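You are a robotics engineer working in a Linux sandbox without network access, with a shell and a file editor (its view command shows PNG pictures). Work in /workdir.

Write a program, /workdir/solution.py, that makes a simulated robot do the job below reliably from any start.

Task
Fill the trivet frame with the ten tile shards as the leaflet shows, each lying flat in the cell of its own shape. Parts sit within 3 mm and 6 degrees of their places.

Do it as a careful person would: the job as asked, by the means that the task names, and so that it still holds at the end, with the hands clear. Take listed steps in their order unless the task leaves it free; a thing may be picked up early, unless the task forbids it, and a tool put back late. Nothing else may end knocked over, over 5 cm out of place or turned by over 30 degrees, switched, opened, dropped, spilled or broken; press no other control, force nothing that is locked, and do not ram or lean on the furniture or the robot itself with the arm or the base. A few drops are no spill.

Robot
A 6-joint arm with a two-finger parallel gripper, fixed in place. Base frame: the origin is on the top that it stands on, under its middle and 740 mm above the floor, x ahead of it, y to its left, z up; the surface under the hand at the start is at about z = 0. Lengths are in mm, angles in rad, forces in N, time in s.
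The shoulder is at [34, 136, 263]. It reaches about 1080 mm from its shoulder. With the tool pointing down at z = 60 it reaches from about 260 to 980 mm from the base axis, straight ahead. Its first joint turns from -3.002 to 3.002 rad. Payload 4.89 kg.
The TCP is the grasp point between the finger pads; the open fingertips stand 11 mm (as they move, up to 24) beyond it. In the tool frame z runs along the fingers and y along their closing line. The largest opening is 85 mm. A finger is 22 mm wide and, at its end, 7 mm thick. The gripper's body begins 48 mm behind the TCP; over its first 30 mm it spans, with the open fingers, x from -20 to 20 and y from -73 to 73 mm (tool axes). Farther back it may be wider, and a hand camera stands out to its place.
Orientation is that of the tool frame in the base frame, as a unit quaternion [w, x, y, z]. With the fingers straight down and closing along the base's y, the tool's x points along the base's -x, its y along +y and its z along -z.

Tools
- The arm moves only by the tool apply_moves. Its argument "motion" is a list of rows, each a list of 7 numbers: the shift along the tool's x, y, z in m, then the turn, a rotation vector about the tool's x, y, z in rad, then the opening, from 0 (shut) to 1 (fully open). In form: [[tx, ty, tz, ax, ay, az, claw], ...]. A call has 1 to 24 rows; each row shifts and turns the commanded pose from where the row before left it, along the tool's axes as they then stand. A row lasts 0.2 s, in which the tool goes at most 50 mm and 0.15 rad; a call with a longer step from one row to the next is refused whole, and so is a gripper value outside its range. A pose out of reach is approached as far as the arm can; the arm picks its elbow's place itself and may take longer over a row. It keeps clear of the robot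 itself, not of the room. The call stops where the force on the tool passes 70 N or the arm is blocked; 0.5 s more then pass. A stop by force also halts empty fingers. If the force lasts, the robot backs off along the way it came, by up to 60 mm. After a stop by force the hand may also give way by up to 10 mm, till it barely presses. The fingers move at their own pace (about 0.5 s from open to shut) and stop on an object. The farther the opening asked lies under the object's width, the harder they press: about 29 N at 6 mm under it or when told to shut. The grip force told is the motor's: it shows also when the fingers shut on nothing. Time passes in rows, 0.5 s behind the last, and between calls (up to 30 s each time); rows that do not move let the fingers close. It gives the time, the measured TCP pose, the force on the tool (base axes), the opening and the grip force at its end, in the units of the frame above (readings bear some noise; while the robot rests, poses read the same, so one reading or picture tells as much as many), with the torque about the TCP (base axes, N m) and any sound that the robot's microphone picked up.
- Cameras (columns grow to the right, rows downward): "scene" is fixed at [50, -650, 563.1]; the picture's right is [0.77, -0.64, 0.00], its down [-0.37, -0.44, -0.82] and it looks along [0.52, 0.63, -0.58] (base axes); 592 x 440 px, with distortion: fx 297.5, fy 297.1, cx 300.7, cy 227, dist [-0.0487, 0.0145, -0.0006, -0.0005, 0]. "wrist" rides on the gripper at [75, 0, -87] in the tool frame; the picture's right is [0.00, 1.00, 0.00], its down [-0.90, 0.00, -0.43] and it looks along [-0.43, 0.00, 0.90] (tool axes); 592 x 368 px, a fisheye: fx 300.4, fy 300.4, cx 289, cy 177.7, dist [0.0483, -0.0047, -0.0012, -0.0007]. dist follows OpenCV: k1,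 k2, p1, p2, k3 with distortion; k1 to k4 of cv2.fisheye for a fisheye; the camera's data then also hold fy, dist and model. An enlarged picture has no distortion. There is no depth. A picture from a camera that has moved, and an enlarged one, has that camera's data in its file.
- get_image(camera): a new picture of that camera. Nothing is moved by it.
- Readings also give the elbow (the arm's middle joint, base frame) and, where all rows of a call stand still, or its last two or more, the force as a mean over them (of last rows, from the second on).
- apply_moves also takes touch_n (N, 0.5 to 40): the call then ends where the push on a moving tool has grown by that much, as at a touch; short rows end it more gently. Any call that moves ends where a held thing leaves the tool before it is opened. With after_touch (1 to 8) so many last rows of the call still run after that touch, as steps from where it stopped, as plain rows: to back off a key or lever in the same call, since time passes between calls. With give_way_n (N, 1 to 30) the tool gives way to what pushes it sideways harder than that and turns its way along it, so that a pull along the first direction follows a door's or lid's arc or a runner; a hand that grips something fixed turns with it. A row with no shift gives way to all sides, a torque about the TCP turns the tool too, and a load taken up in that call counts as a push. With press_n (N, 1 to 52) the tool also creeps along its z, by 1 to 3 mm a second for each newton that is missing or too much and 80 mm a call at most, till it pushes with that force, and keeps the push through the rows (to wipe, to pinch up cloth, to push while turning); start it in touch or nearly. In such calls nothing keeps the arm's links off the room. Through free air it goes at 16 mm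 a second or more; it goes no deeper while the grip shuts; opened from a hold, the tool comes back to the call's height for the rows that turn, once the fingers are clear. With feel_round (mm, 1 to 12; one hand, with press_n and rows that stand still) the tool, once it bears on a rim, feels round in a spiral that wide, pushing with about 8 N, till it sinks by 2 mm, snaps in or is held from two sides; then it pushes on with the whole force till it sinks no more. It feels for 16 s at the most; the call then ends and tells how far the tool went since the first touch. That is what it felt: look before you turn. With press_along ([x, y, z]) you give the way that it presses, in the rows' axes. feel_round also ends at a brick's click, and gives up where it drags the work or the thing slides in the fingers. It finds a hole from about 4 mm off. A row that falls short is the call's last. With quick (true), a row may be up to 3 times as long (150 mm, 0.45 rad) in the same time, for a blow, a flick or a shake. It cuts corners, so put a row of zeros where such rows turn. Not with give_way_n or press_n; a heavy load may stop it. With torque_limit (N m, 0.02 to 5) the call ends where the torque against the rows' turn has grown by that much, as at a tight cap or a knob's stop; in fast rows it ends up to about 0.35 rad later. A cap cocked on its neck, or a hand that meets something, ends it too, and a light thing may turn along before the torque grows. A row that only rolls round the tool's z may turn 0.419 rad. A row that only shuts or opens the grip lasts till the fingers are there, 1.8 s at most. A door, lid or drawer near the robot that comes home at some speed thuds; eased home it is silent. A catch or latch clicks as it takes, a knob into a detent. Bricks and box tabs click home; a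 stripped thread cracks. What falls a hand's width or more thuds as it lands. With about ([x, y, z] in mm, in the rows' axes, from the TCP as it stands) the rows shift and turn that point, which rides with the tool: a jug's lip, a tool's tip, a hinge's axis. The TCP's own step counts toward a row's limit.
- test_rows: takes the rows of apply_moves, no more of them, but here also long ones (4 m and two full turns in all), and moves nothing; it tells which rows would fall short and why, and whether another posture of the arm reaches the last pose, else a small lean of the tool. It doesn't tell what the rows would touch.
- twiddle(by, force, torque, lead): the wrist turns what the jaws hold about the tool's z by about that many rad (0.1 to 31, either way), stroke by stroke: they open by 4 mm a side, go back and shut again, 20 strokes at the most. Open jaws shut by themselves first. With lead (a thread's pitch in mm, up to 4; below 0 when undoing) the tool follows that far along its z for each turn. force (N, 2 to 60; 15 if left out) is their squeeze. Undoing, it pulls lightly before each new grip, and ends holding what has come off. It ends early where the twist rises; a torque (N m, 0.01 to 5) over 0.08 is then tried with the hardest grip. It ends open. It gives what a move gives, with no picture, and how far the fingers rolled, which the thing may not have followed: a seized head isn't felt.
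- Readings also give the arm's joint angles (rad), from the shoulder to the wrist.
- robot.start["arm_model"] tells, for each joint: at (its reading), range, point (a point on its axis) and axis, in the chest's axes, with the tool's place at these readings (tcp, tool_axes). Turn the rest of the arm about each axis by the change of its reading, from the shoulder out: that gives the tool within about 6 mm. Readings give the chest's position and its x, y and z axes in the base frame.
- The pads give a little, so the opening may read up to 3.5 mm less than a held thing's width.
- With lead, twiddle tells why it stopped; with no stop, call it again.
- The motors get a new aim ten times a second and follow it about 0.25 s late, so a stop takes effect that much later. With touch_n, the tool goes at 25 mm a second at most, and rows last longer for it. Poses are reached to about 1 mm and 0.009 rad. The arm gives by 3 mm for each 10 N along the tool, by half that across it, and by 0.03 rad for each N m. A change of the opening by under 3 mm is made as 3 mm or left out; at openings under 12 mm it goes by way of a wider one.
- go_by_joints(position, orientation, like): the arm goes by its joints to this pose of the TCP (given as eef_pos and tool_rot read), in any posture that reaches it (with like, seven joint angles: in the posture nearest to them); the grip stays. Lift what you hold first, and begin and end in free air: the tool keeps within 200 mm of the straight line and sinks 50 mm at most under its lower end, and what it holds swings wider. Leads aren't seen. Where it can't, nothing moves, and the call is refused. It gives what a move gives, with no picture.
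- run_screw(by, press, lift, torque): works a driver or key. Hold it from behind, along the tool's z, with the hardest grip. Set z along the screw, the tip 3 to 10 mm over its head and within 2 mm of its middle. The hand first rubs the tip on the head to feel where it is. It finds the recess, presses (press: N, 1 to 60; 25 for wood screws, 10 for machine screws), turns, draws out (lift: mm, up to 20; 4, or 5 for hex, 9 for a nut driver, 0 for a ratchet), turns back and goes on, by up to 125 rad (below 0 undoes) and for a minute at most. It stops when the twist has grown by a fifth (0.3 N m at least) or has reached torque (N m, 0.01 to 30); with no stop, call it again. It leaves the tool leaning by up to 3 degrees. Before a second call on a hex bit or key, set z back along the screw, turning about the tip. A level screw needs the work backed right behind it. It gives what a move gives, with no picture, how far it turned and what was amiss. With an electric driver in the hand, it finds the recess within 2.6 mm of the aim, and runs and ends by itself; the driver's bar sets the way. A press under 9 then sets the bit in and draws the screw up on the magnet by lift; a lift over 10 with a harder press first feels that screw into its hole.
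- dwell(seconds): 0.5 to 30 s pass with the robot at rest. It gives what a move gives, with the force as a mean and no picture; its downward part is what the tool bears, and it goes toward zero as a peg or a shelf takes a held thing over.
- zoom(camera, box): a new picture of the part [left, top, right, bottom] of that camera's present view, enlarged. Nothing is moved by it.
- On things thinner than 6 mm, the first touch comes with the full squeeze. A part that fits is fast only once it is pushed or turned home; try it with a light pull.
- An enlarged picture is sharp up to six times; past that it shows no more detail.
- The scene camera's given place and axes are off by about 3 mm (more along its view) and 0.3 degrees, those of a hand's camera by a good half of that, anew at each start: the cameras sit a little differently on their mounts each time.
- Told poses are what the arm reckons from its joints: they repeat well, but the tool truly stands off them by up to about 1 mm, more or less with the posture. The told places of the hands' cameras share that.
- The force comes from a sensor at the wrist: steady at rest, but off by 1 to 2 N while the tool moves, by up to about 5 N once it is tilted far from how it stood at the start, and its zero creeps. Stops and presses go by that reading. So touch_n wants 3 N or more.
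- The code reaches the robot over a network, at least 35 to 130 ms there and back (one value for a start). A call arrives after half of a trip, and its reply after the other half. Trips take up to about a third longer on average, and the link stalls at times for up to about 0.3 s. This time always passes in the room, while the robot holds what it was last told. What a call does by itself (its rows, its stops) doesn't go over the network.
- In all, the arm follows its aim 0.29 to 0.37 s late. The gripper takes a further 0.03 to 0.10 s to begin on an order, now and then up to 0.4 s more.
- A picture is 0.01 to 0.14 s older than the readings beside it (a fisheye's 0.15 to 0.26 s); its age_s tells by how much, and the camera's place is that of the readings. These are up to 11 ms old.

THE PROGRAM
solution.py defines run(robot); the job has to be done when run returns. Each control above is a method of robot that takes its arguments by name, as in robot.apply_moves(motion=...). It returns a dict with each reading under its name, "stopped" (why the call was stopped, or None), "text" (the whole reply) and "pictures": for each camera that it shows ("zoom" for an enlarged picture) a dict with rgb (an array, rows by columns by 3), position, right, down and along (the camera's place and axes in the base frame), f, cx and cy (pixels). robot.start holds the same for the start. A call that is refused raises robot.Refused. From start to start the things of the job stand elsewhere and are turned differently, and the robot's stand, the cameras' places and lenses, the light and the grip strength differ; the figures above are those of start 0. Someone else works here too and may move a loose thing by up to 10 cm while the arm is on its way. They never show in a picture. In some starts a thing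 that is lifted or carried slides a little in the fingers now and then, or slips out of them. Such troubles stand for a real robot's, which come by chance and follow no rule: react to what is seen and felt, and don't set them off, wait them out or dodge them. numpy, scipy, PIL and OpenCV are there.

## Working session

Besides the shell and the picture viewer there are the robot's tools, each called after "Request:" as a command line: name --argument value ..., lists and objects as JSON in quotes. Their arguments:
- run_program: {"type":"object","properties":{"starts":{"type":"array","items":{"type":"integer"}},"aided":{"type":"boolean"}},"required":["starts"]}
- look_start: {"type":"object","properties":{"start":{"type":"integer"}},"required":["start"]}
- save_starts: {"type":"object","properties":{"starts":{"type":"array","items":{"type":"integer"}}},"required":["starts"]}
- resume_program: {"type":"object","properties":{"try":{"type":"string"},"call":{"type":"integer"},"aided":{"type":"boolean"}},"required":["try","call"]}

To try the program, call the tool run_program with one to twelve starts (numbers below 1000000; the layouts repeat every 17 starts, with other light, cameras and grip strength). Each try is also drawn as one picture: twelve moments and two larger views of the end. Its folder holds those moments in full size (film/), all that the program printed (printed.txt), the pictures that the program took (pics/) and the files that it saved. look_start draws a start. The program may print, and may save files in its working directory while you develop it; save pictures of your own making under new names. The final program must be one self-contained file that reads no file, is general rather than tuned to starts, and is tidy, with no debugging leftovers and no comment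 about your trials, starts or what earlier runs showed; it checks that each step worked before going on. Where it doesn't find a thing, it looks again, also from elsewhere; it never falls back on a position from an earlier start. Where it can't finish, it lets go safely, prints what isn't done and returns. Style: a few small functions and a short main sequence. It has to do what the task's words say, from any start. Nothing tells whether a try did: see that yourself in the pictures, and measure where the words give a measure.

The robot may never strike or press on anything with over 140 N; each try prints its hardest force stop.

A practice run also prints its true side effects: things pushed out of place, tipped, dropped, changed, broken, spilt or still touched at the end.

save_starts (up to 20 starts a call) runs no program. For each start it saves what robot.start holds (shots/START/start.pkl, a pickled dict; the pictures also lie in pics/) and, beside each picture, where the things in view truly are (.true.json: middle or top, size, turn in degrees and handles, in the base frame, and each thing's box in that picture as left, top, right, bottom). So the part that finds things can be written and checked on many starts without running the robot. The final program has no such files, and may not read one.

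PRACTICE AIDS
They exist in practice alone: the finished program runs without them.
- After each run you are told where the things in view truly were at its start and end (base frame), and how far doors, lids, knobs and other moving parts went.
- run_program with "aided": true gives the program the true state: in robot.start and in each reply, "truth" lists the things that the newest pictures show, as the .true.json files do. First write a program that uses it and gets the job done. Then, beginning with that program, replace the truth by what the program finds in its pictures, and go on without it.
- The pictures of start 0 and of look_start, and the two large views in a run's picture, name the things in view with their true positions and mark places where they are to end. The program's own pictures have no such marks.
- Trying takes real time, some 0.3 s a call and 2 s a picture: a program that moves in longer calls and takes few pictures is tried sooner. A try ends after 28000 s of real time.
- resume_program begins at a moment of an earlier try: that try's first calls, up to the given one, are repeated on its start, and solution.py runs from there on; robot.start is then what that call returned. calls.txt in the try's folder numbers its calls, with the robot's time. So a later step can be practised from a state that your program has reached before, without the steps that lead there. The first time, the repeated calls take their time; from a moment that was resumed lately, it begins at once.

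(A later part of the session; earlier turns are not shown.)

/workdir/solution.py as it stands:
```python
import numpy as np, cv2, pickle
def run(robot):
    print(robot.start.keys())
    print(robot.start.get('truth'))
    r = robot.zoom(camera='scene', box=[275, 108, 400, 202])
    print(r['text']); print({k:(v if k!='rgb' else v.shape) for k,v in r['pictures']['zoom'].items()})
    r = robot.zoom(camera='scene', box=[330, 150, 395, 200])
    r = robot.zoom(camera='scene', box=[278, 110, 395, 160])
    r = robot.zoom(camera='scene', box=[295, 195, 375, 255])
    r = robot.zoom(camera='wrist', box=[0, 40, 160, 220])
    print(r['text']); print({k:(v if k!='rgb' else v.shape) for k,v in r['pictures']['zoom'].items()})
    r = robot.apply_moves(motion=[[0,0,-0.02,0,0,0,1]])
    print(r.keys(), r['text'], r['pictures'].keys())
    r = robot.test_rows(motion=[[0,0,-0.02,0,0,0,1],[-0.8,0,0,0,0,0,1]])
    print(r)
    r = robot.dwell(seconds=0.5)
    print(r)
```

```bash
cd /workdir; ls -R runs/002_start0; cut -c1-900 runs/002_start0/printed.txt | head -90; cat runs/002_start0/calls.txt
```

```text
runs/002_start0:
calls.txt
film
film.png
pics
printed.txt
solution.py

runs/002_start0/film:
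00_0s.png
01_0s.png
02_0s.png
03_0s.png
04_0s.png
05_0s.png
06_3s.png
07_3s.png
08_3s.png
09_3s.png
10_3s.png
11_3s.png

runs/002_start0/pics:
000_scene.json
000_scene.png
000_wrist.json
000_wrist.png
001_zoom.json
001_zoom.png
002_zoom.json
002_zoom.png
003_zoom.json
003_zoom.png
004_zoom.json
004_zoom.png
005_zoom.json
005_zoom.png
dict_keys(['stopped', 'text', 'clock', 'eef_pos', 'tool_rot', 'contact_force', 'torque', 'opening', 'grasp_force', 'joint angles', 'elbow', 'chest position', 'chest axes', 'truth', 'pictures', 'arm_model'])
[{'name': 'trivet frame', 'centre': [623.0, -119.0, 11.0], 'size': [192.0, 172.0, 22.0], 'yaw': -41.0, 'tilt': 0, 'foot_top_z': [0.0, 22.0]}, {'name': 'red tile shard', 'centre': [784.0, -472.0, 9.0], 'size': [49.0, 33.0, 17.0], 'yaw': 71.0, 'tilt': 0, 'foot_top_z': [0.0, 17.0]}, {'name': 'purple tile shard', 'centre': [911.0, -274.0, 9.0], 'size': [52.0, 42.0, 17.0], 'yaw': -85.0, 'tilt': 0, 'foot_top_z': [0.0, 17.0]}, {'name': 'white tile shard', 'centre': [422.0, -172.0, 9.0], 'size': [63.0, 33.0, 17.0], 'yaw': 137.0, 'tilt': 0, 'foot_top_z': [0.0, 17.0]}, {'name': 'green tile shard', 'centre': [568.0, 67.0, 9.0], 'size': [78.0, 44.0, 17.0], 'yaw': 14.0, 'tilt': 0, 'foot_top_z': [0.0, 17.0]}, {'name': 'grey tile shard', 'centre': [813.0, -108.0, 9.0], 'size': [39.0, 84.0, 17.0], 'yaw': -129.0, 'tilt': 0, 'foot_top_z': [0.0, 17.0]}, {'name': 'yellow tile shard', 'centre': [480.0, -19.0
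4.65 times; it has an f, cx and cy of its own
{'position': array([  50. , -650. ,  563.1]), 'right': array([ 0.7693, -0.6389,  0.    ]), 'down': array([-0.3692, -0.4446, -0.8161]), 'along': array([ 0.5214,  0.6278, -0.5779]), 'f': 1382.4, 'cx': 122.2, 'cy': 560.3, 'age_s': 0.037, 'rgb': (444, 592, 3)}
1.93 times; it has an f, cx and cy of its own
{'position': array([506.8, 236.1, 391.3]), 'right': array([0.0019, 1.    , 0.0019]), 'down': array([ 0.9038, -0.0025,  0.428 ]), 'along': array([ 4.280e-01,  9.000e-04, -9.038e-01]), 'f': 580.9, 'cx': 856.8, 'cy': 442.7, 'age_s': 0.186, 'rgb': (592, 592, 3)}
dict_keys(['stopped', 'text', 'clock', 'eef_pos', 'tool_rot', 'contact_force', 'torque', 'opening', 'grasp_force', 'joint angles', 'elbow', "joints allow a turn about the tool's z of", 'chest position', 'chest axes', 'truth', 'pictures']) clock: 1.7
eef_pos: [581.1, 236.1, 323.7]
tool_rot: [0.0, 0.0, 1.0, 0.001]
contact_force: [-0.6, -0.5, -0.2]
torque: [0.07, -0.07, -0.02]
opening: 85.3
grasp_force: 0.1
joint angles: [0.188, 0.192, 0.0, 1.676, 1.869, 1.569, 0.188]
elbow: [138.0, 22.0, 680.0]
joints allow a turn about the tool's z of: [2.793, -3.142]
chest position: [0.1, 0.0, 263.0]
chest axes: [[1.0, 0.0, 0.0], [0.0, 1.0, 0.0], [0.0, 0.0, 1.0]] dict_keys([])
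{'stopped': None, 'text': 'would fall short: row 2 (row 2: joint 3 at its end (1 is at the shoulder); short by 492.0 mm and 0.0 rad; no clear posture reaches the last pose from here)', 'would fall short': 'row 2 (row 2: joint 3 at its end (1 is at the shoulder); short by 492.0 mm and 0.0 rad; no clear posture reaches the last pose from here)', 'truth': [{'name': 'trivet frame', 'centre': [623.0, -119.0, 11.0], 'size': [192.0, 172.0, 22.0], 'yaw': -41.0, 'tilt': 0, 'foot_top_z': [0.0, 22.0]}, {'name': 'red tile shard', 'centre': [784.0, -472.0, 9.0], 'size': [49.0, 33.0, 17.0], 'yaw': 71.0, 'tilt': 0, 'foot_top_z': [0.0, 17.0]}, {'name': 'purple tile shard', 'centre': [911.0, -274.0, 9.0], 'size': [52.0, 42.0, 17.0], 'yaw': -85.0, 'tilt': 0, 'foot_top_z': [0.0, 17.0]}, {'name': 'white tile shard', 'centre': [422.0, -172.0, 9.0], 'size': [63.0, 33.0, 17.0], 'yaw': 137.0, 'tilt': 0, 'foot_t
{'stopped': None, 'text': 'clock: 3.0\neef_pos: [581.1, 236.1, 323.6]\ntool_rot: [0.0, 0.0, 1.0, 0.001]\ncontact_force: [-0.4, -0.5, 0.1]\nmean force: [-0.44, -0.46, -0.22]\ntorque: [0.07, -0.05, -0.01]\nopening: 85.3\ngrasp_force: 0.0\njoint angles: [0.188, 0.192, 0.0, 1.676, 1.868, 1.569, 0.188]\nelbow: [139.0, 22.0, 680.1]\nchest position: [0.1, 0.0, 263.0]\nchest axes: [[1.0, 0.0, 0.0], [0.0, 1.0, 0.0], [0.0, 0.0, 1.0]]', 'clock': 3.0, 'eef_pos': [581.1, 236.1, 323.6], 'tool_rot': [0.0, 0.0, 1.0, 0.001], 'contact_force': [-0.4, -0.5, 0.1], 'mean force': [-0.44, -0.46, -0.22], 'torque': [0.07, -0.05, -0.01], 'opening': 85.3, 'grasp_force': 0.0, 'joint angles': [0.188, 0.192, 0.0, 1.676, 1.868, 1.569, 0.188], 'elbow': [139.0, 22.0, 680.1], 'chest position': [0.1, 0.0, 263.0], 'chest axes': [[1.0, 0.0, 0.0], [0.0, 1.0, 0.0], [0.0, 0.0, 1.0]], 'truth': [{'name': 'trivet frame', 'centre':
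1 0.1 s zoom
2 0.2 s zoom
3 0.4 s zoom
4 0.6 s zoom
5 0.7 s zoom
6 1.7 s apply_moves
7 1.9 s test_rows
8 3.0 s dwell
```

View /workdir/runs/002_start0/film.png

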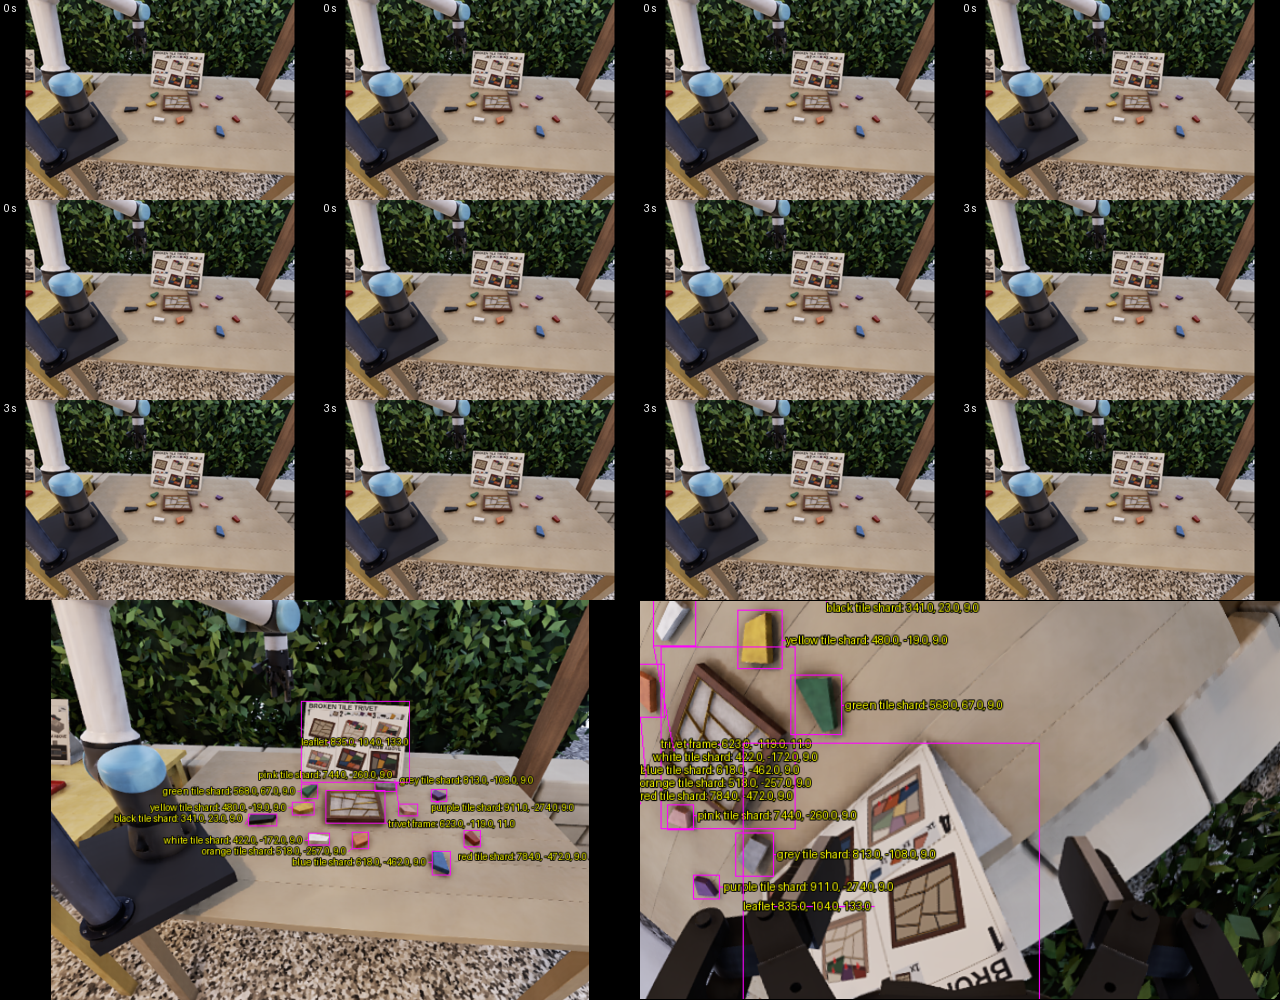

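```bash
cd /workdir; python3 -c "
import cv2, numpy as np
ims=[cv2.imread(f'runs/002_start0/pics/00{i}_zoom.png') for i in (1,2,3,4)]
print([i.shape for i in ims])
ims=[cv2.resize(i,None,fx=1.5,fy=1.5,interpolation=cv2.INTER_CUBIC) for i in ims]
H=max(i.shape[0] for i in ims);W=max(i.shape[1] for i in ims)
ims=[cv2.copyMakeBorder(i,0,H-i.shape[0],0,W-i.shape[1],0) for i in ims]
cv2.imwrite('view/a.png',np.vstack([np.hstack(ims[:2]),np.hstack(ims[2:])]))
"
```

```text
[(444, 592, 3), (444, 592, 3), (444, 592, 3), (444, 592, 3)]
```

View /workdir/view/a.png

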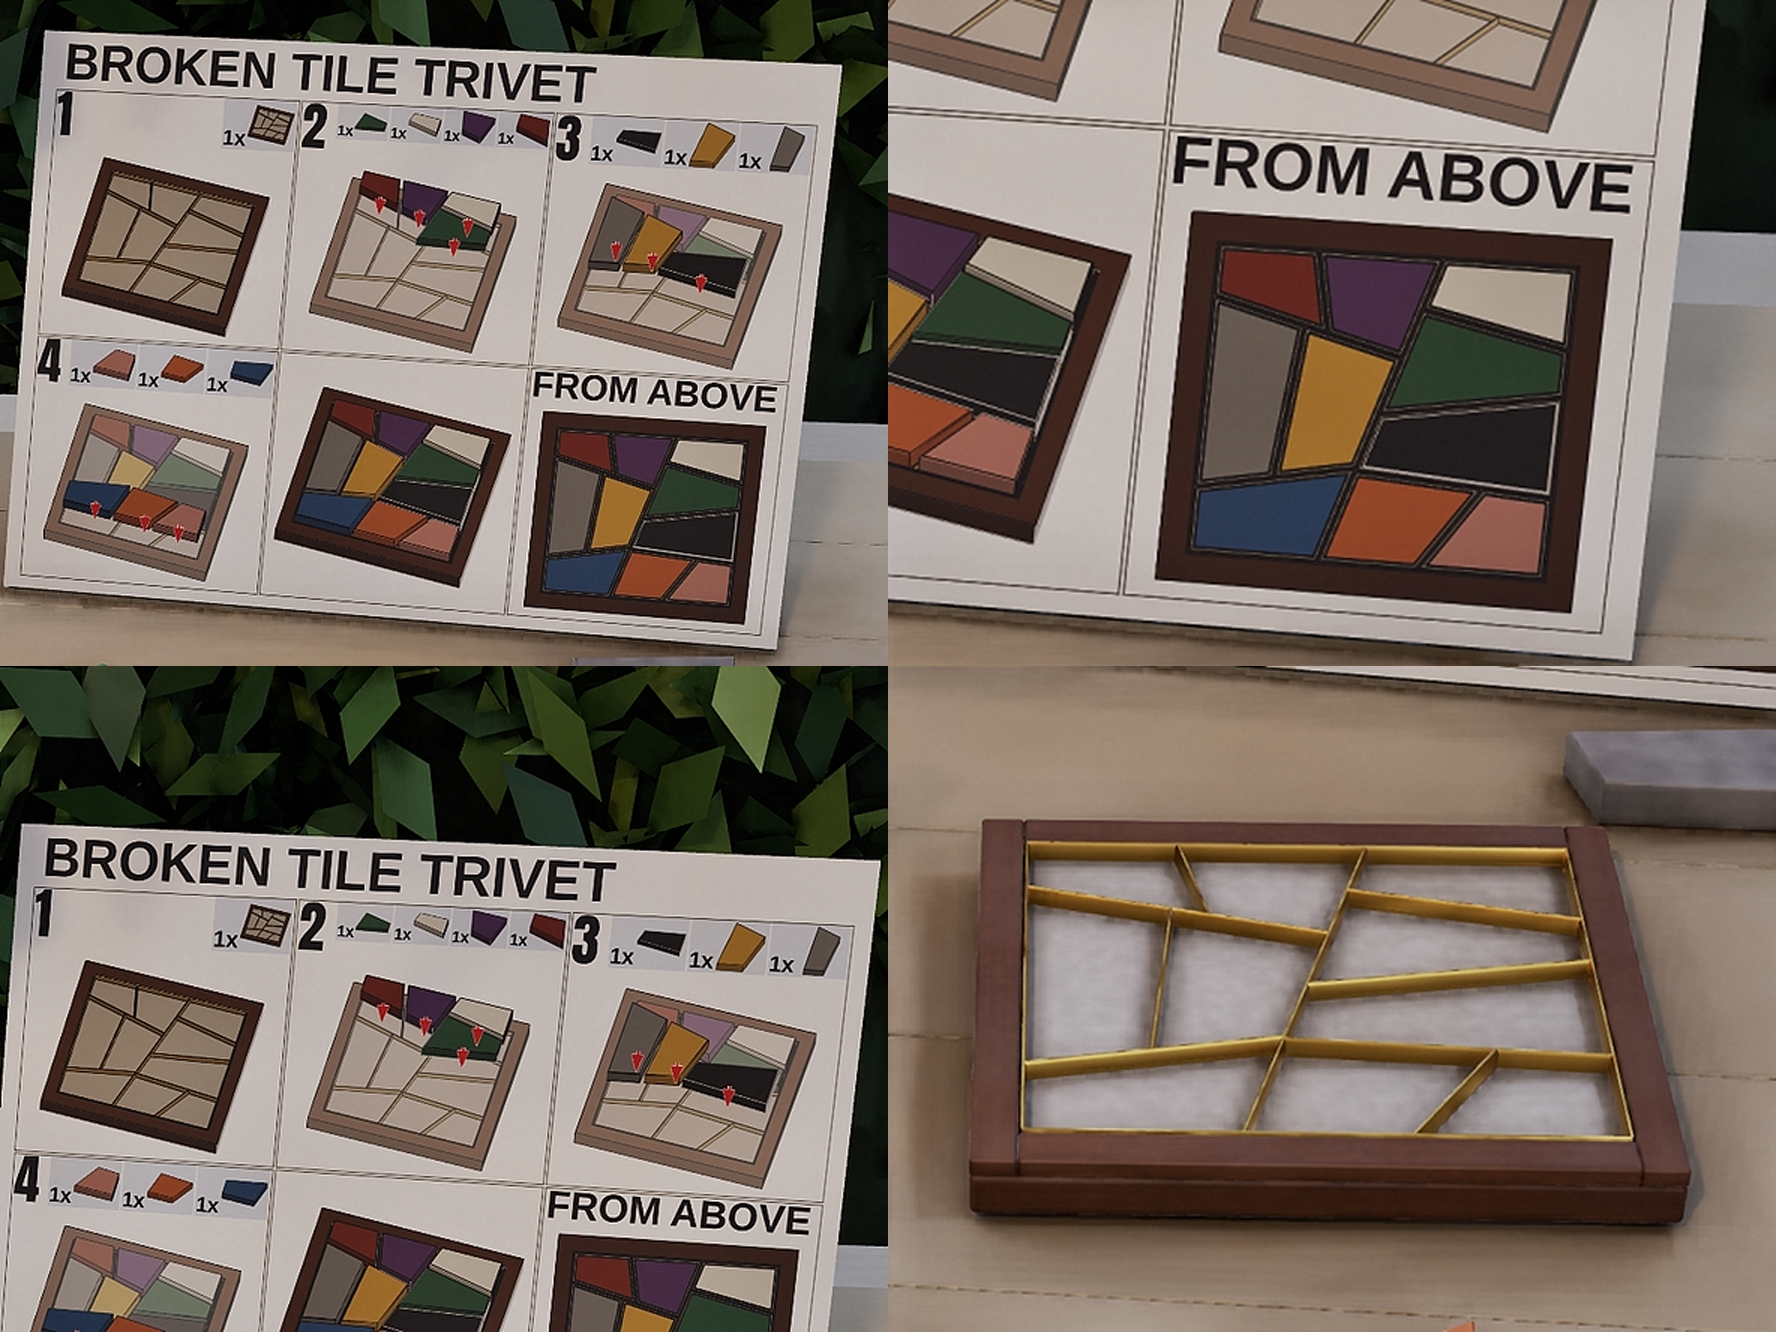

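```bash
cd /workdir; mkdir -p dev; cat > dev/base0.py <<'EOF'
import numpy as np, cv2, pickle, json
from scipy.spatial.transform import Rotation as Rot
R0=np.diag([-1.,1,-1])
def Rz(a): return Rot.from_rotvec([0,0,a]).as_matrix()
def Ry(a): return Rot.from_rotvec([0,a,0]).as_matrix()
def Rx(a): return Rot.from_rotvec([a,0,0]).as_matrix()
CAM=np.array([75.,0,-87])
class Arm:
    def __init__(s,robot):
        s.r=robot; s.take(robot.start); s.claw=1.; s.log=[]
    def take(s,r):
        s.last=r; s.p=np.array(r['eef_pos']); w,x,y,z=r['tool_rot']; s.R=Rot.from_quat([x,y,z,w]).as_matrix(); s.q=np.array(r['joint angles']); return r
    def yaw(s): return s.q[0]-s.q[6]
    def move(s,p,yaw=None,tilt=0.,step=45.,claw=None,still=1,**kw):
        if claw is not None: s.claw=claw
        y0=np.arctan2(-s.R[0,1],s.R[1,1]); y0+=2*np.pi*np.round((s.yaw()-y0)/2/np.pi)
        if yaw is None: yaw=y0
        T0=Rot.from_matrix((Rz(y0)@R0).T@s.R).as_rotvec(); T1=np.array([0,tilt,0.])
        p=np.array(p,float)
        n=int(max(1,np.ceil(np.linalg.norm(p-s.p)/step),np.ceil(np.hypot(yaw-y0,np.linalg.norm(T1-T0))/0.14)))
        rows=[]; pp,RR=s.p,s.R
        for i in range(1,n+1):
            t=i/n; pi=s.p+(p-s.p)*t; Ri=Rz(y0+(yaw-y0)*t)@R0@Rot.from_rotvec(T0+(T1-T0)*t).as_matrix()
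            rows.append([*(RR.T@(pi-pp)/1000),*Rot.from_matrix(RR.T@Ri).as_rotvec(),s.claw]); pp,RR=pi,Ri
        rows+=[[0]*6+[s.claw]]*still
        rows=[[float(v) for v in r] for r in rows]
        for i in range(0,len(rows),24):
            r=s.take(s.r.apply_moves(motion=rows[i:i+24],**kw))
            if r['stopped']: print('STOP',r['stopped']); break
        print('move',np.round(p,1),round(yaw,3),'->',s.p,round(s.yaw(),3),r['contact_force'],r['opening'],r['grasp_force'],r['clock'])
        return r
    def grip(s,claw):
        s.claw=claw
        r=s.take(s.r.apply_moves(motion=[[0]*6+[float(claw)]]))
        print('grip',claw,'->',s.p,r['contact_force'],r['opening'],r['grasp_force'],r['clock'])
    def shot(s,tag,box=None,camera='wrist'):
        r=s.r.zoom(camera=camera,box=[int(b) for b in box]) if box is not None else s.r.get_image(camera=camera)
        pic=list(r['pictures'].values())[0]
        s.log.append(dict(tag=tag,pic=pic,p=s.p.copy(),R=s.R.copy(),q=s.q.copy(),box=box,truth=r.get('truth'),opening=s.last['opening']))
        return pic
    def save(s): pickle.dump(s.log,open('log.pkl','wb'))
def fish_px(arm,P):
    t=(np.atleast_2d(P)-arm.p)@arm.R-CAM
    c=t@np.array([[0,1,0],[-.9038,0,-.428],[-.428,0,.9038]]).T
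    r=np.hypot(c[:,0],c[:,1]); th=np.arctan2(r,c[:,2]); d=th*(1+.0483*th**2)
    return c[:,:2]/r[:,None]*d[:,None]*300.4+[289,177.7]
def box_of(arm,c,rad):
    a=np.linspace(0,2*np.pi,16); P=np.c_[c[0]+rad*np.cos(a),c[1]+rad*np.sin(a),np.full(16,c[2])]
    u=fish_px(arm,P); lo=np.maximum(u.min(0),0); hi=np.minimum(u.max(0),[592,368]); return [*lo,*hi]
EOF
cat dev/base0.py > solution.py; cat >> solution.py <<'EOF'
def run(robot):
    import os; print(os.getcwd(), os.listdir('.'), os.path.exists('/workdir/dev'))
    a=Arm(robot); T={t['name'].split()[0]:t for t in robot.start['truth']}
    F=np.array(T['trivet']['centre'])
    def view(c,h,yaw,tilt,tag,rad,off=0):
        R=Rz(yaw)@R0@Ry(tilt)
        along=R@np.array([-.428,0,.9038]); d=along if off else np.array([0,0,-1.])
        cam=np.array(c)-d*h
        a.move(cam-R@CAM,yaw,tilt,still=2)
        a.shot(tag,box_of(a,c,rad))
    a.move([F[0],F[1],320])
    a.shot('wide'); a.shot('wide',[0,0,592,368])
    c=[F[0],F[1],22]
    for yaw in (-2.3,-0.8,0.8,2.0):
        view(c,300,yaw,0.44,'frame',130)
        view(c,260,yaw,0,'frame',130,1)
        view(c,220,yaw,-0.3,'frame',130,1)
    for n,t in T.items():
        if n in('trivet','leaflet'): continue
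        c=np.array(t['centre']); c[2]=17
        h=np.arctan2(c[1],c[0])
        try:
            view(c,190,h,0.3,n,52)
            view(c,190,h+0.8,0,n,52,1)
            view(c,190,h-0.8,0,n,52,1)
        except robot.Refused as e: print(e)
    a.save()
EOF
```

```text
(no output)
```

Request:
run_program --starts '[2]' --aided true

```text
start 2: the program ran to its end; ended at 127 s after 87 calls; force stops 0; side effects: none; picture: runs/003_start2/film.png
truly, at the start (base frame, mm): trivet frame middle [464.0, -294.0, 11.0], turned 179.0 degrees; red tile shard middle [389.0, -137.0, 9.0], turned -177.0 degrees; purple tile shard middle [581.0, -488.0, 9.0], turned -19.0 degrees; white tile shard middle [644.0, -235.0, 9.0], turned -25.0 degrees; green tile shard middle [803.0, -312.0, 9.0], turned -106.0 degrees; grey tile shard middle [377.0, -472.0, 9.0], turned 110.0 degrees; yellow tile shard middle [511.0, -133.0, 9.0], turned 173.0 degrees; black tile shard middle [650.0, -333.0, 9.0], turned -167.0 degrees; blue tile shard middle [257.0, -307.0, 9.0], turned 24.0 degrees; orange tile shard middle [754.0, -459.0, 9.0], turned -108.0 degrees; pink tile shard middle [112.0, -280.0, 9.0], turned 32.0 degrees
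truly, at the end (base frame, mm): trivet frame middle [464.0, -294.0, 11.0], turned 179.0 degrees; red tile shard middle [389.0, -137.0, 9.0], turned -177.0 degrees; purple tile shard middle [581.0, -488.0, 9.0], turned -19.0 degrees; white tile shard middle [644.0, -235.0, 9.0], turned -25.0 degrees; green tile shard middle [803.0, -312.0, 9.0], turned -106.0 degrees; grey tile shard middle [377.0, -472.0, 9.0], turned 110.0 degrees; yellow tile shard middle [511.0, -133.0, 9.0], turned 173.0 degrees; black tile shard middle [650.0, -333.0, 9.0], turned -167.0 degrees; blue tile shard middle [257.0, -307.0, 9.0], turned 24.0 degrees; orange tile shard middle [754.0, -459.0, 9.0], turned -108.0 degrees; pink tile shard middle [112.0, -280.0, 9.0], turned 32.0 degrees
1] 85.3 0.2 49.3
move [ 580.5 -481.7  101.7] -1.499 -> [ 581.3 -482.   101. ] -1.501 [0.1, 0.2, 0.0] 85.3 0.2 52.9
move [ 687.2 -250.7  101.7] -0.35 -> [ 686.2 -249.6  102. ] -0.356 [-0.3, -1.1, 0.2] 85.3 0.0 55.8
move [ 638.3 -237.7  101.7] 0.45 -> [ 638.5 -237.7  101.8] 0.452 [0.1, 0.1, 0.1] 85.3 0.1 58.4
move [ 641.4 -229.2  101.7] -1.15 -> [ 641.3 -229.4  102.1] -1.149 [-0.2, -0.6, 0.2] 85.3 0.1 62.0
move [ 845.8 -328.6  101.7] -0.371 -> [ 840.2 -327.   101.3] -0.398 [-0.2, -0.6, 0.6] 85.3 0.0 64.2
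move [ 797.3 -314.6  101.7] 0.429 -> [ 797.3 -314.9  102.1] 0.426 [-0.5, -0.1, -0.1] 85.3 0.1 66.8
move [ 800.5 -306.2  101.7] -1.171 -> [ 800.9 -306.2  101.9] -1.162 [-0.9, -0.4, 0.3] 85.3 0.0 70.3
move [ 405.7 -507.9  101.7] -0.897 -> [ 405.  -507.2  101.3] -0.913 [0.2, -1.2, 0.5] 85.3 0.2 73.5
move [ 370.7 -471.4  101.7] -0.097 -> [ 370.4 -470.5  101.2] -0.094 [0.2, -0.2, -0.2] 85.3 0.0 76.1
move [ 377.8 -465.7  101.7] -1.697 -> [ 377.8 -466.3  101. ] -1.695 [-0.6, 0.1, 0.0] 85.3 0.1 79.7
move [ 555.5 -144.6  101.7] -0.255 -> [ 555.5 -144.7  101.3] -0.265 [-0.5, -0.5, 0.8] 85.3 0.0 83.0
move [ 505.6 -136.3  101.7] 0.545 -> [ 506.4 -135.8  102.3] 0.547 [-0.5, -0.2, -0.1] 85.3 0.1 85.6
move [ 507.9 -127.5  101.7] -1.055 -> [ 507.2 -127.8  102.1] -1.058 [0.0, 0.2, -0.3] 85.3 0.0 89.1
move [ 690.9 -353.9  101.7] -0.473 -> [ 690.8 -354.3  100.8] -0.485 [-0.3, -0.8, 0.2] 85.3 0.0 91.8
move [ 644.  -335.   101.7] 0.327 -> [ 643.7 -335.6  101.6] 0.326 [0.0, -0.8, -0.1] 85.3 0.2 94.3
move [ 648.1 -327.   101.7] -1.273 -> [ 648.5 -327.3  101.8] -1.271 [-0.3, 0.1, 0.1] 85.3 0.1 97.9
move [ 286.5 -342.2  101.7] -0.874 -> [ 286.2 -341.5  100.7] -0.888 [0.2, -0.2, 0.3] 85.3 0.0 100.9
move [ 250.7 -306.5  101.7] -0.074 -> [ 251.  -306.9  102.4] -0.074 [-0.3, 0.1, 0.3] 85.3 0.0 103.4
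move [ 257.6 -300.7  101.7] -1.674 -> [ 257.3 -300.6  101. ] -1.674 [-0.6, -0.2, 0.4] 85.3 0.1 107.0
move [ 793.2 -482.9  101.7] -0.547 -> [ 765.4 -473.2  100.2] -0.616 [-0.4, -1.1, 0.4] 85.3 0.0 110.5
move [ 747.9 -460.6  101.7] 0.253 -> [ 747.4 -461.1  103. ] 0.258 [-0.6, -0.2, 0.2] 85.3 0.0 113.2
move [ 752.6 -452.8  101.7] -1.347 -> [ 752.5 -452.8  101.5] -1.349 [-1.0, -0.4, 0.1] 85.3 0.0 116.8
move [ 129.1 -322.7  101.7] -1.19 -> [ 129.4 -323.7  102.2] -1.211 [0.6, -1.1, 0.0] 85.3 0.1 121.0
move [ 106.2 -277.6  101.7] -0.39 -> [ 106.1 -278.   102.9] -0.387 [-0.3, 0.2, 0.0] 85.3 0.2 123.5
move [ 114.6 -274.2  101.7] -1.99 -> [ 115.  -274.7  101.6] -1.988 [-0.5, 0.1, -0.2] 85.3 0.1 127.1
```

```bash
cd /workdir; head -18 runs/003_start2/printed.txt; ls runs/003_start2; cat > dev/sheet.py <<'EOF'
import sys,cv2,numpy as np,glob
def sheet(ims,out,cols=4,w=444,labels=None):
    o=[]
    for k,i in enumerate(ims):
        s=w/max(i.shape[:2]); i=cv2.resize(i,None,fx=s,fy=s,interpolation=cv2.INTER_AREA)
        i=cv2.copyMakeBorder(i,0,w-i.shape[0],0,w-i.shape[1],0)
        cv2.putText(i,str(labels[k] if labels else k),(4,18),0,.55,(0,255,255),1); o.append(i)
    while len(o)%cols: o.append(o[0]*0)
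    cv2.imwrite(out,np.vstack([np.hstack(o[k:k+cols]) for k in range(0,len(o),cols)]))
if __name__=='__main__':
    fs=sys.argv[4:]
    sheet([cv2.imread(f) for f in fs],sys.argv[1],int(sys.argv[2]),int(sys.argv[3]),[f.split('/')[-1] for f in fs])
EOF
python3 dev/sheet.py view/a.png 4 400 $(ls runs/003_start2/pics/*.png | sed -n 3,14p)
```

```text
/workdir/runs/003_start2 ['.link', 'solution.py', 'printed.txt', 'pics'] True
move [ 464. -294.  320.] 0.0 -> [ 464.1 -293.7  319.7] 0.0 [-0.3, -0.2, 0.1] 85.3 0.1 2.1
move [ 443.5 -317.   211.3] -2.3 -> [ 443.9 -316.1  211.6] -2.258 [0.8, -0.6, 0.6] 85.3 0.0 6.7
move [ 488.2 -266.9  170. ] -2.3 -> [ 488.4 -267.2  169.9] -2.298 [-0.4, -0.1, 0.0] 85.3 0.1 8.7
move [ 498.2 -255.7  123.2] -2.3 -> [ 497.5 -255.4  123. ] -2.297 [-1.2, 0.1, -0.3] 85.3 0.1 10.4
move [ 485.5 -316.1  211.3] -0.8 -> [ 485.6 -316.4  211.3] -0.814 [-0.2, -1.0, 0.7] 85.3 0.1 14.1
move [ 438.7 -268.   170. ] -0.8 -> [ 438.2 -267.9  169.8] -0.796 [0.2, -0.4, 0.0] 85.3 0.0 16.1
move [ 428.2 -257.2  123.2] -0.8 -> [ 428.2 -257.2  123.2] -0.814 [-1.0, 0.8, 0.4] 85.3 0.0 17.9
move [ 485.5 -271.9  211.3] 0.8 -> [ 485.7 -271.6  211.3] 0.787 [-1.2, 0.3, -0.4] 85.3 0.1 21.8
move [ 438.7 -320.   170. ] 0.8 -> [ 438.8 -320.2  170.5] 0.803 [-0.2, 0.0, 0.3] 85.3 0.1 23.7
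move [ 428.2 -330.8  123.2] 0.8 -> [ 427.9 -331.1  123.5] 0.819 [0.0, -0.4, 0.3] 85.3 0.0 25.5
move [ 451.2 -266.   211.3] 2.0 -> [ 451.1 -265.7  211. ] 2.028 [-1.0, 0.9, -0.8] 85.3 0.1 28.8
move [ 479.1 -327.   170. ] 2.0 -> [ 478.7 -327.2  170. ] 1.998 [-0.7, -0.3, 0.0] 85.3 0.0 30.8
move [ 485.4 -340.7  123.2] 2.0 -> [ 486.1 -340.4  123. ] 2.007 [0.0, -1.3, 0.8] 85.3 0.1 32.5
move [ 432.3 -152.3  101.7] -0.339 -> [ 432.4 -152.1  102.9] -0.352 [-0.1, -1.1, 1.1] 85.3 0.0 37.3
move [ 383.3 -139.8  101.7] 0.461 -> [ 382.9 -140.4  101.3] 0.461 [0.0, 0.0, -0.3] 85.3 0.1 39.9
move [ 386.4 -131.3  101.7] -1.139 -> [ 386.1 -130.8  101.1] -1.137 [-0.6, -0.6, 0.4] 85.3 0.0 43.4
move [ 616.2 -517.5  101.7] -0.699 -> [ 617.4 -516.9  101.6] -0.707 [0.1, -0.5, 0.7] 85.3 0.0 46.8
calls.txt
film
film.png
log.pkl
pics
printed.txt
solution.py
```

View /workdir/view/a.png

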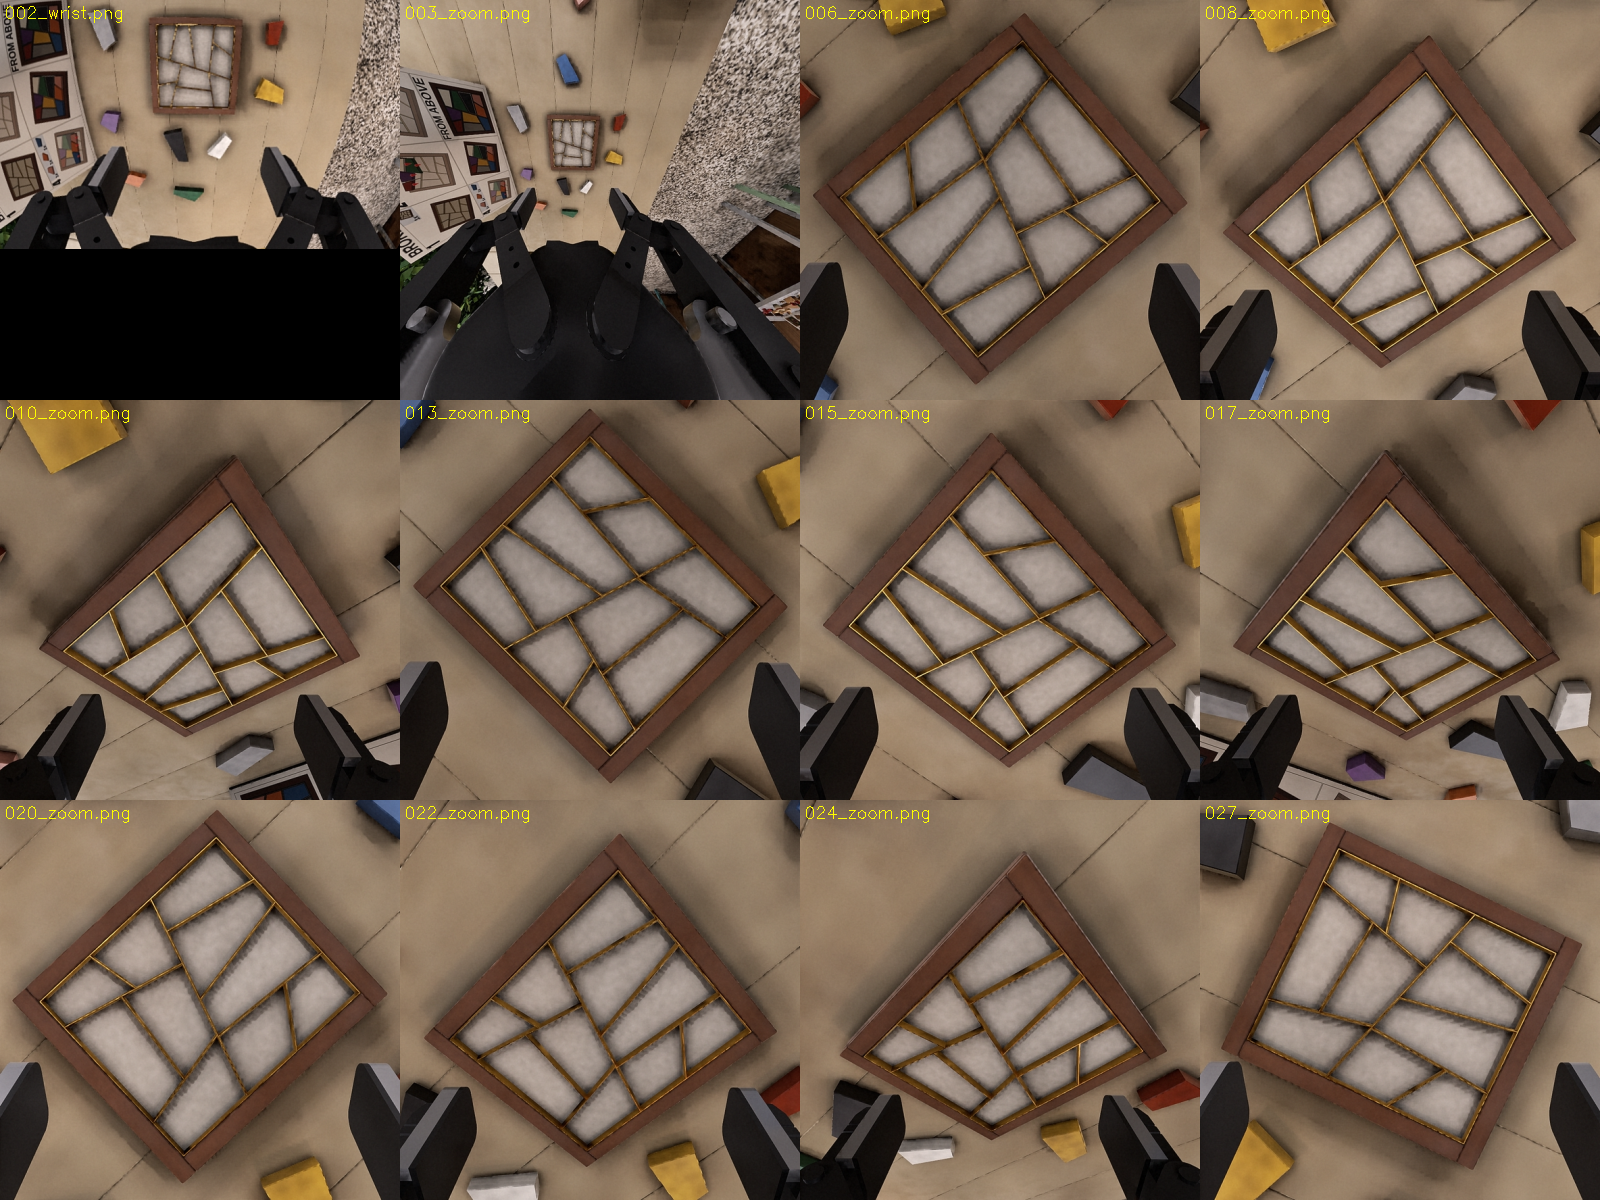

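```bash
cd /workdir; python3 dev/sheet.py view/a.png 6 296 $(ls runs/003_start2/pics/*.png | sed -n 17,46p); python3 -c "
import pickle
L=pickle.load(open('runs/003_start2/log.pkl','rb'))
for l in L[1:18]: print(l['tag'],[int(b) for b in l['box']],l['pic']['f'],l['pic']['cx'],l['pic']['cy'],l['pic']['rgb'].shape,l['pic']['age_s'], (l['pic']['position']-l['p'])@l['R'])
"
```

```text
wide [0, 0, 592, 368] 156.5 256.2 256.2 (592, 592, 3) 0.227 [ 75.9   0.1 -87.6]
frame [166, 54, 412, 299] 652.1 295.8 299.0 (592, 592, 3) 0.236 [ 74.62991244  -0.41328466 -87.61732343]
frame [146, 19, 431, 284] 531.8 297.0 355.9 (592, 592, 3) 0.225 [ 74.55554846  -0.73312034 -87.60264111]
frame [115, 0, 462, 266] 408.6 296.8 379.1 (592, 592, 3) 0.222 [ 74.84892752  -0.33457392 -87.61669995]
frame [166, 54, 412, 300] 652.1 295.8 297.7 (592, 592, 3) 0.232 [ 75.52480576  -0.2923526  -87.24550558]
frame [145, 22, 430, 285] 533.7 299.5 351.5 (592, 592, 3) 0.232 [ 75.30384958  -0.26198631 -87.24225812]
frame [119, 0, 460, 268] 417.6 294.8 378.8 (592, 592, 3) 0.252 [ 7.51264727e+01 -4.92706167e-02 -8.74649111e+01]
frame [166, 54, 412, 299] 652.1 295.8 299.0 (592, 592, 3) 0.248 [ 75.26066732   0.55090403 -87.47152942]
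frame [146, 22, 431, 285] 533.8 297.0 351.4 (592, 592, 3) 0.228 [ 75.42126496   0.46861383 -87.42221224]
frame [117, 0, 457, 269] 419.2 300.2 378.4 (592, 592, 3) 0.251 [ 75.30329704   0.35491053 -87.67061933]
frame [166, 54, 411, 300] 652.4 297.1 297.7 (592, 592, 3) 0.239 [ 74.68486751   0.09165892 -87.5713547 ]
frame [147, 19, 431, 284] 533.8 295.8 356.2 (592, 592, 3) 0.252 [ 74.70113574   0.79035144 -87.42497162]
frame [116, 0, 459, 269] 414.5 299.1 377.6 (592, 592, 3) 0.242 [ 74.49944243   0.45389666 -87.25713183]
red [208, 55, 368, 214] 1035.2 299.5 458.9 (592, 592, 3) 0.236 [ 75.40765534  -0.29127    -86.89931345]
red [209, 97, 371, 243] 1051.7 292.0 324.9 (592, 592, 3) 0.249 [ 75.45578913   0.36844308 -87.62818117]
red [207, 97, 368, 244] 1059.2 301.7 323.2 (592, 592, 3) 0.225 [ 74.93919089  -0.759995   -87.4360342 ]
purple [208, 53, 368, 213] 1033.6 299.5 464.3 (592, 592, 3) 0.246 [ 75.74998924  -0.35348563 -87.44200465]
```

View /workdir/view/a.png

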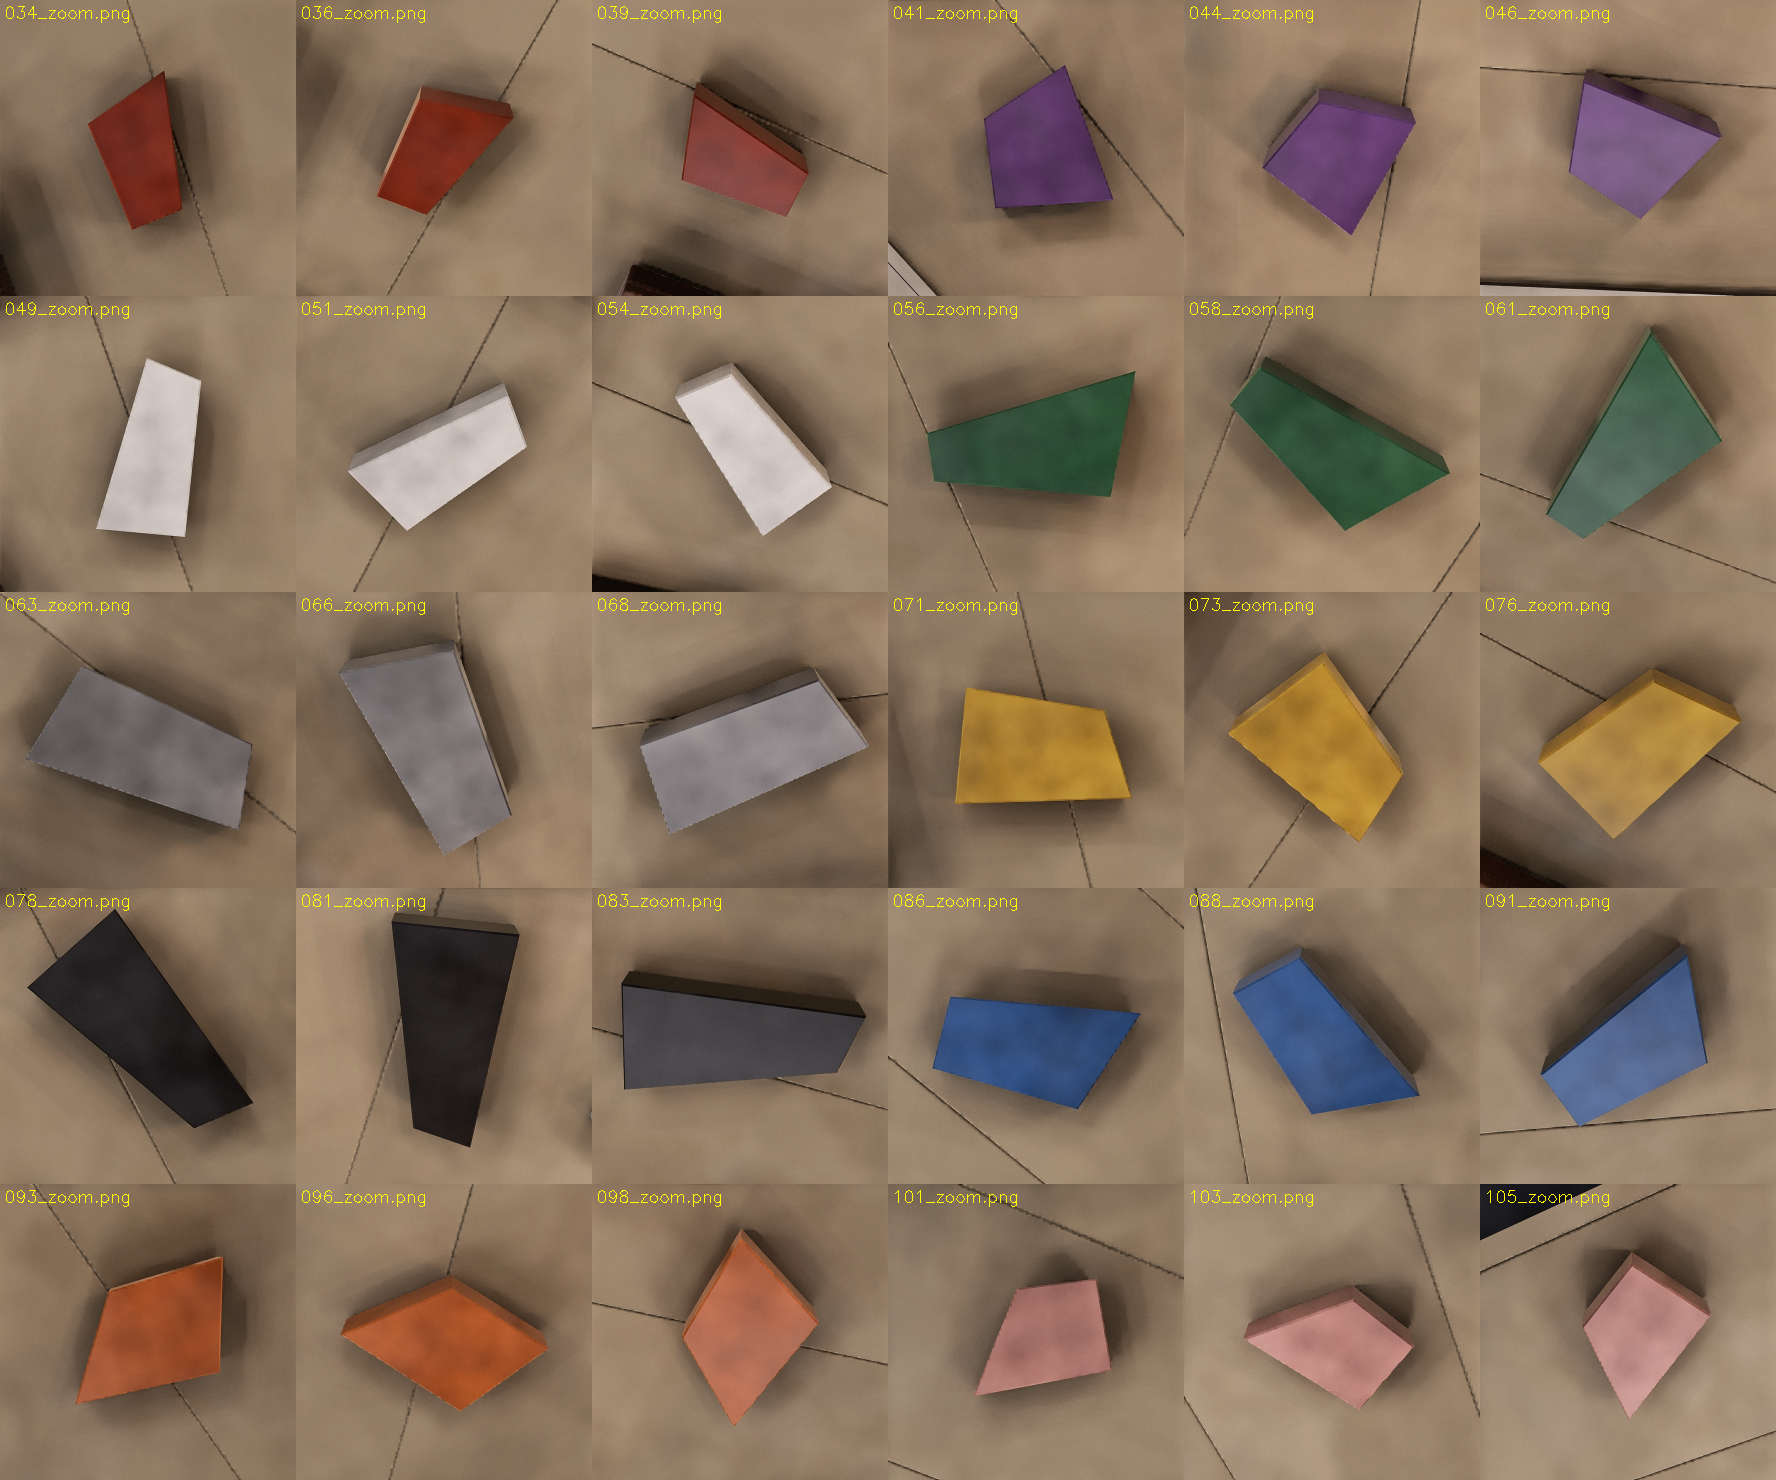

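```bash
cd /workdir; cat > dev/rect.py <<'EOF'
import pickle,cv2,numpy as np
def proj(pic,P):
    c=(P-pic['position'])@np.array([pic['right'],pic['down'],pic['along']]).T
    return c[...,:2]/c[...,2:]*pic['f']+[pic['cx'],pic['cy']]
def rect(pic,c,yaw,z,half,res):
    g=np.arange(-half,half+1e-6,res); X,Y=np.meshgrid(g,-g)
    P=np.stack([c[0]+np.cos(yaw)*X-np.sin(yaw)*Y,c[1]+np.sin(yaw)*X+np.cos(yaw)*Y,X*0+z],-1)
    u=proj(pic,P).astype(np.float32)
    return cv2.remap(pic['rgb'],u[...,0],u[...,1],cv2.INTER_CUBIC)
EOF
python3 -c "
import sys; sys.path.insert(0,'dev')
from rect import *
L=pickle.load(open('runs/003_start2/log.pkl','rb'))
fr=[l for l in L if l['tag']=='frame']
ims=[rect(l['pic'],(464,-294),np.radians(179),22,100,0.2) for l in fr]
m=np.mean(ims,0).astype(np.uint8)
o=np.hstack([ims[0],m])[:,:,::-1]
cv2.imwrite('view/a.png',np.clip(o*1.4,0,255))
"
```

```text
[ WARN:0@1.021] global loadsave.cpp:1063 imwrite_ Unsupported depth image for selected encoder is fallbacked to CV_8U.
```

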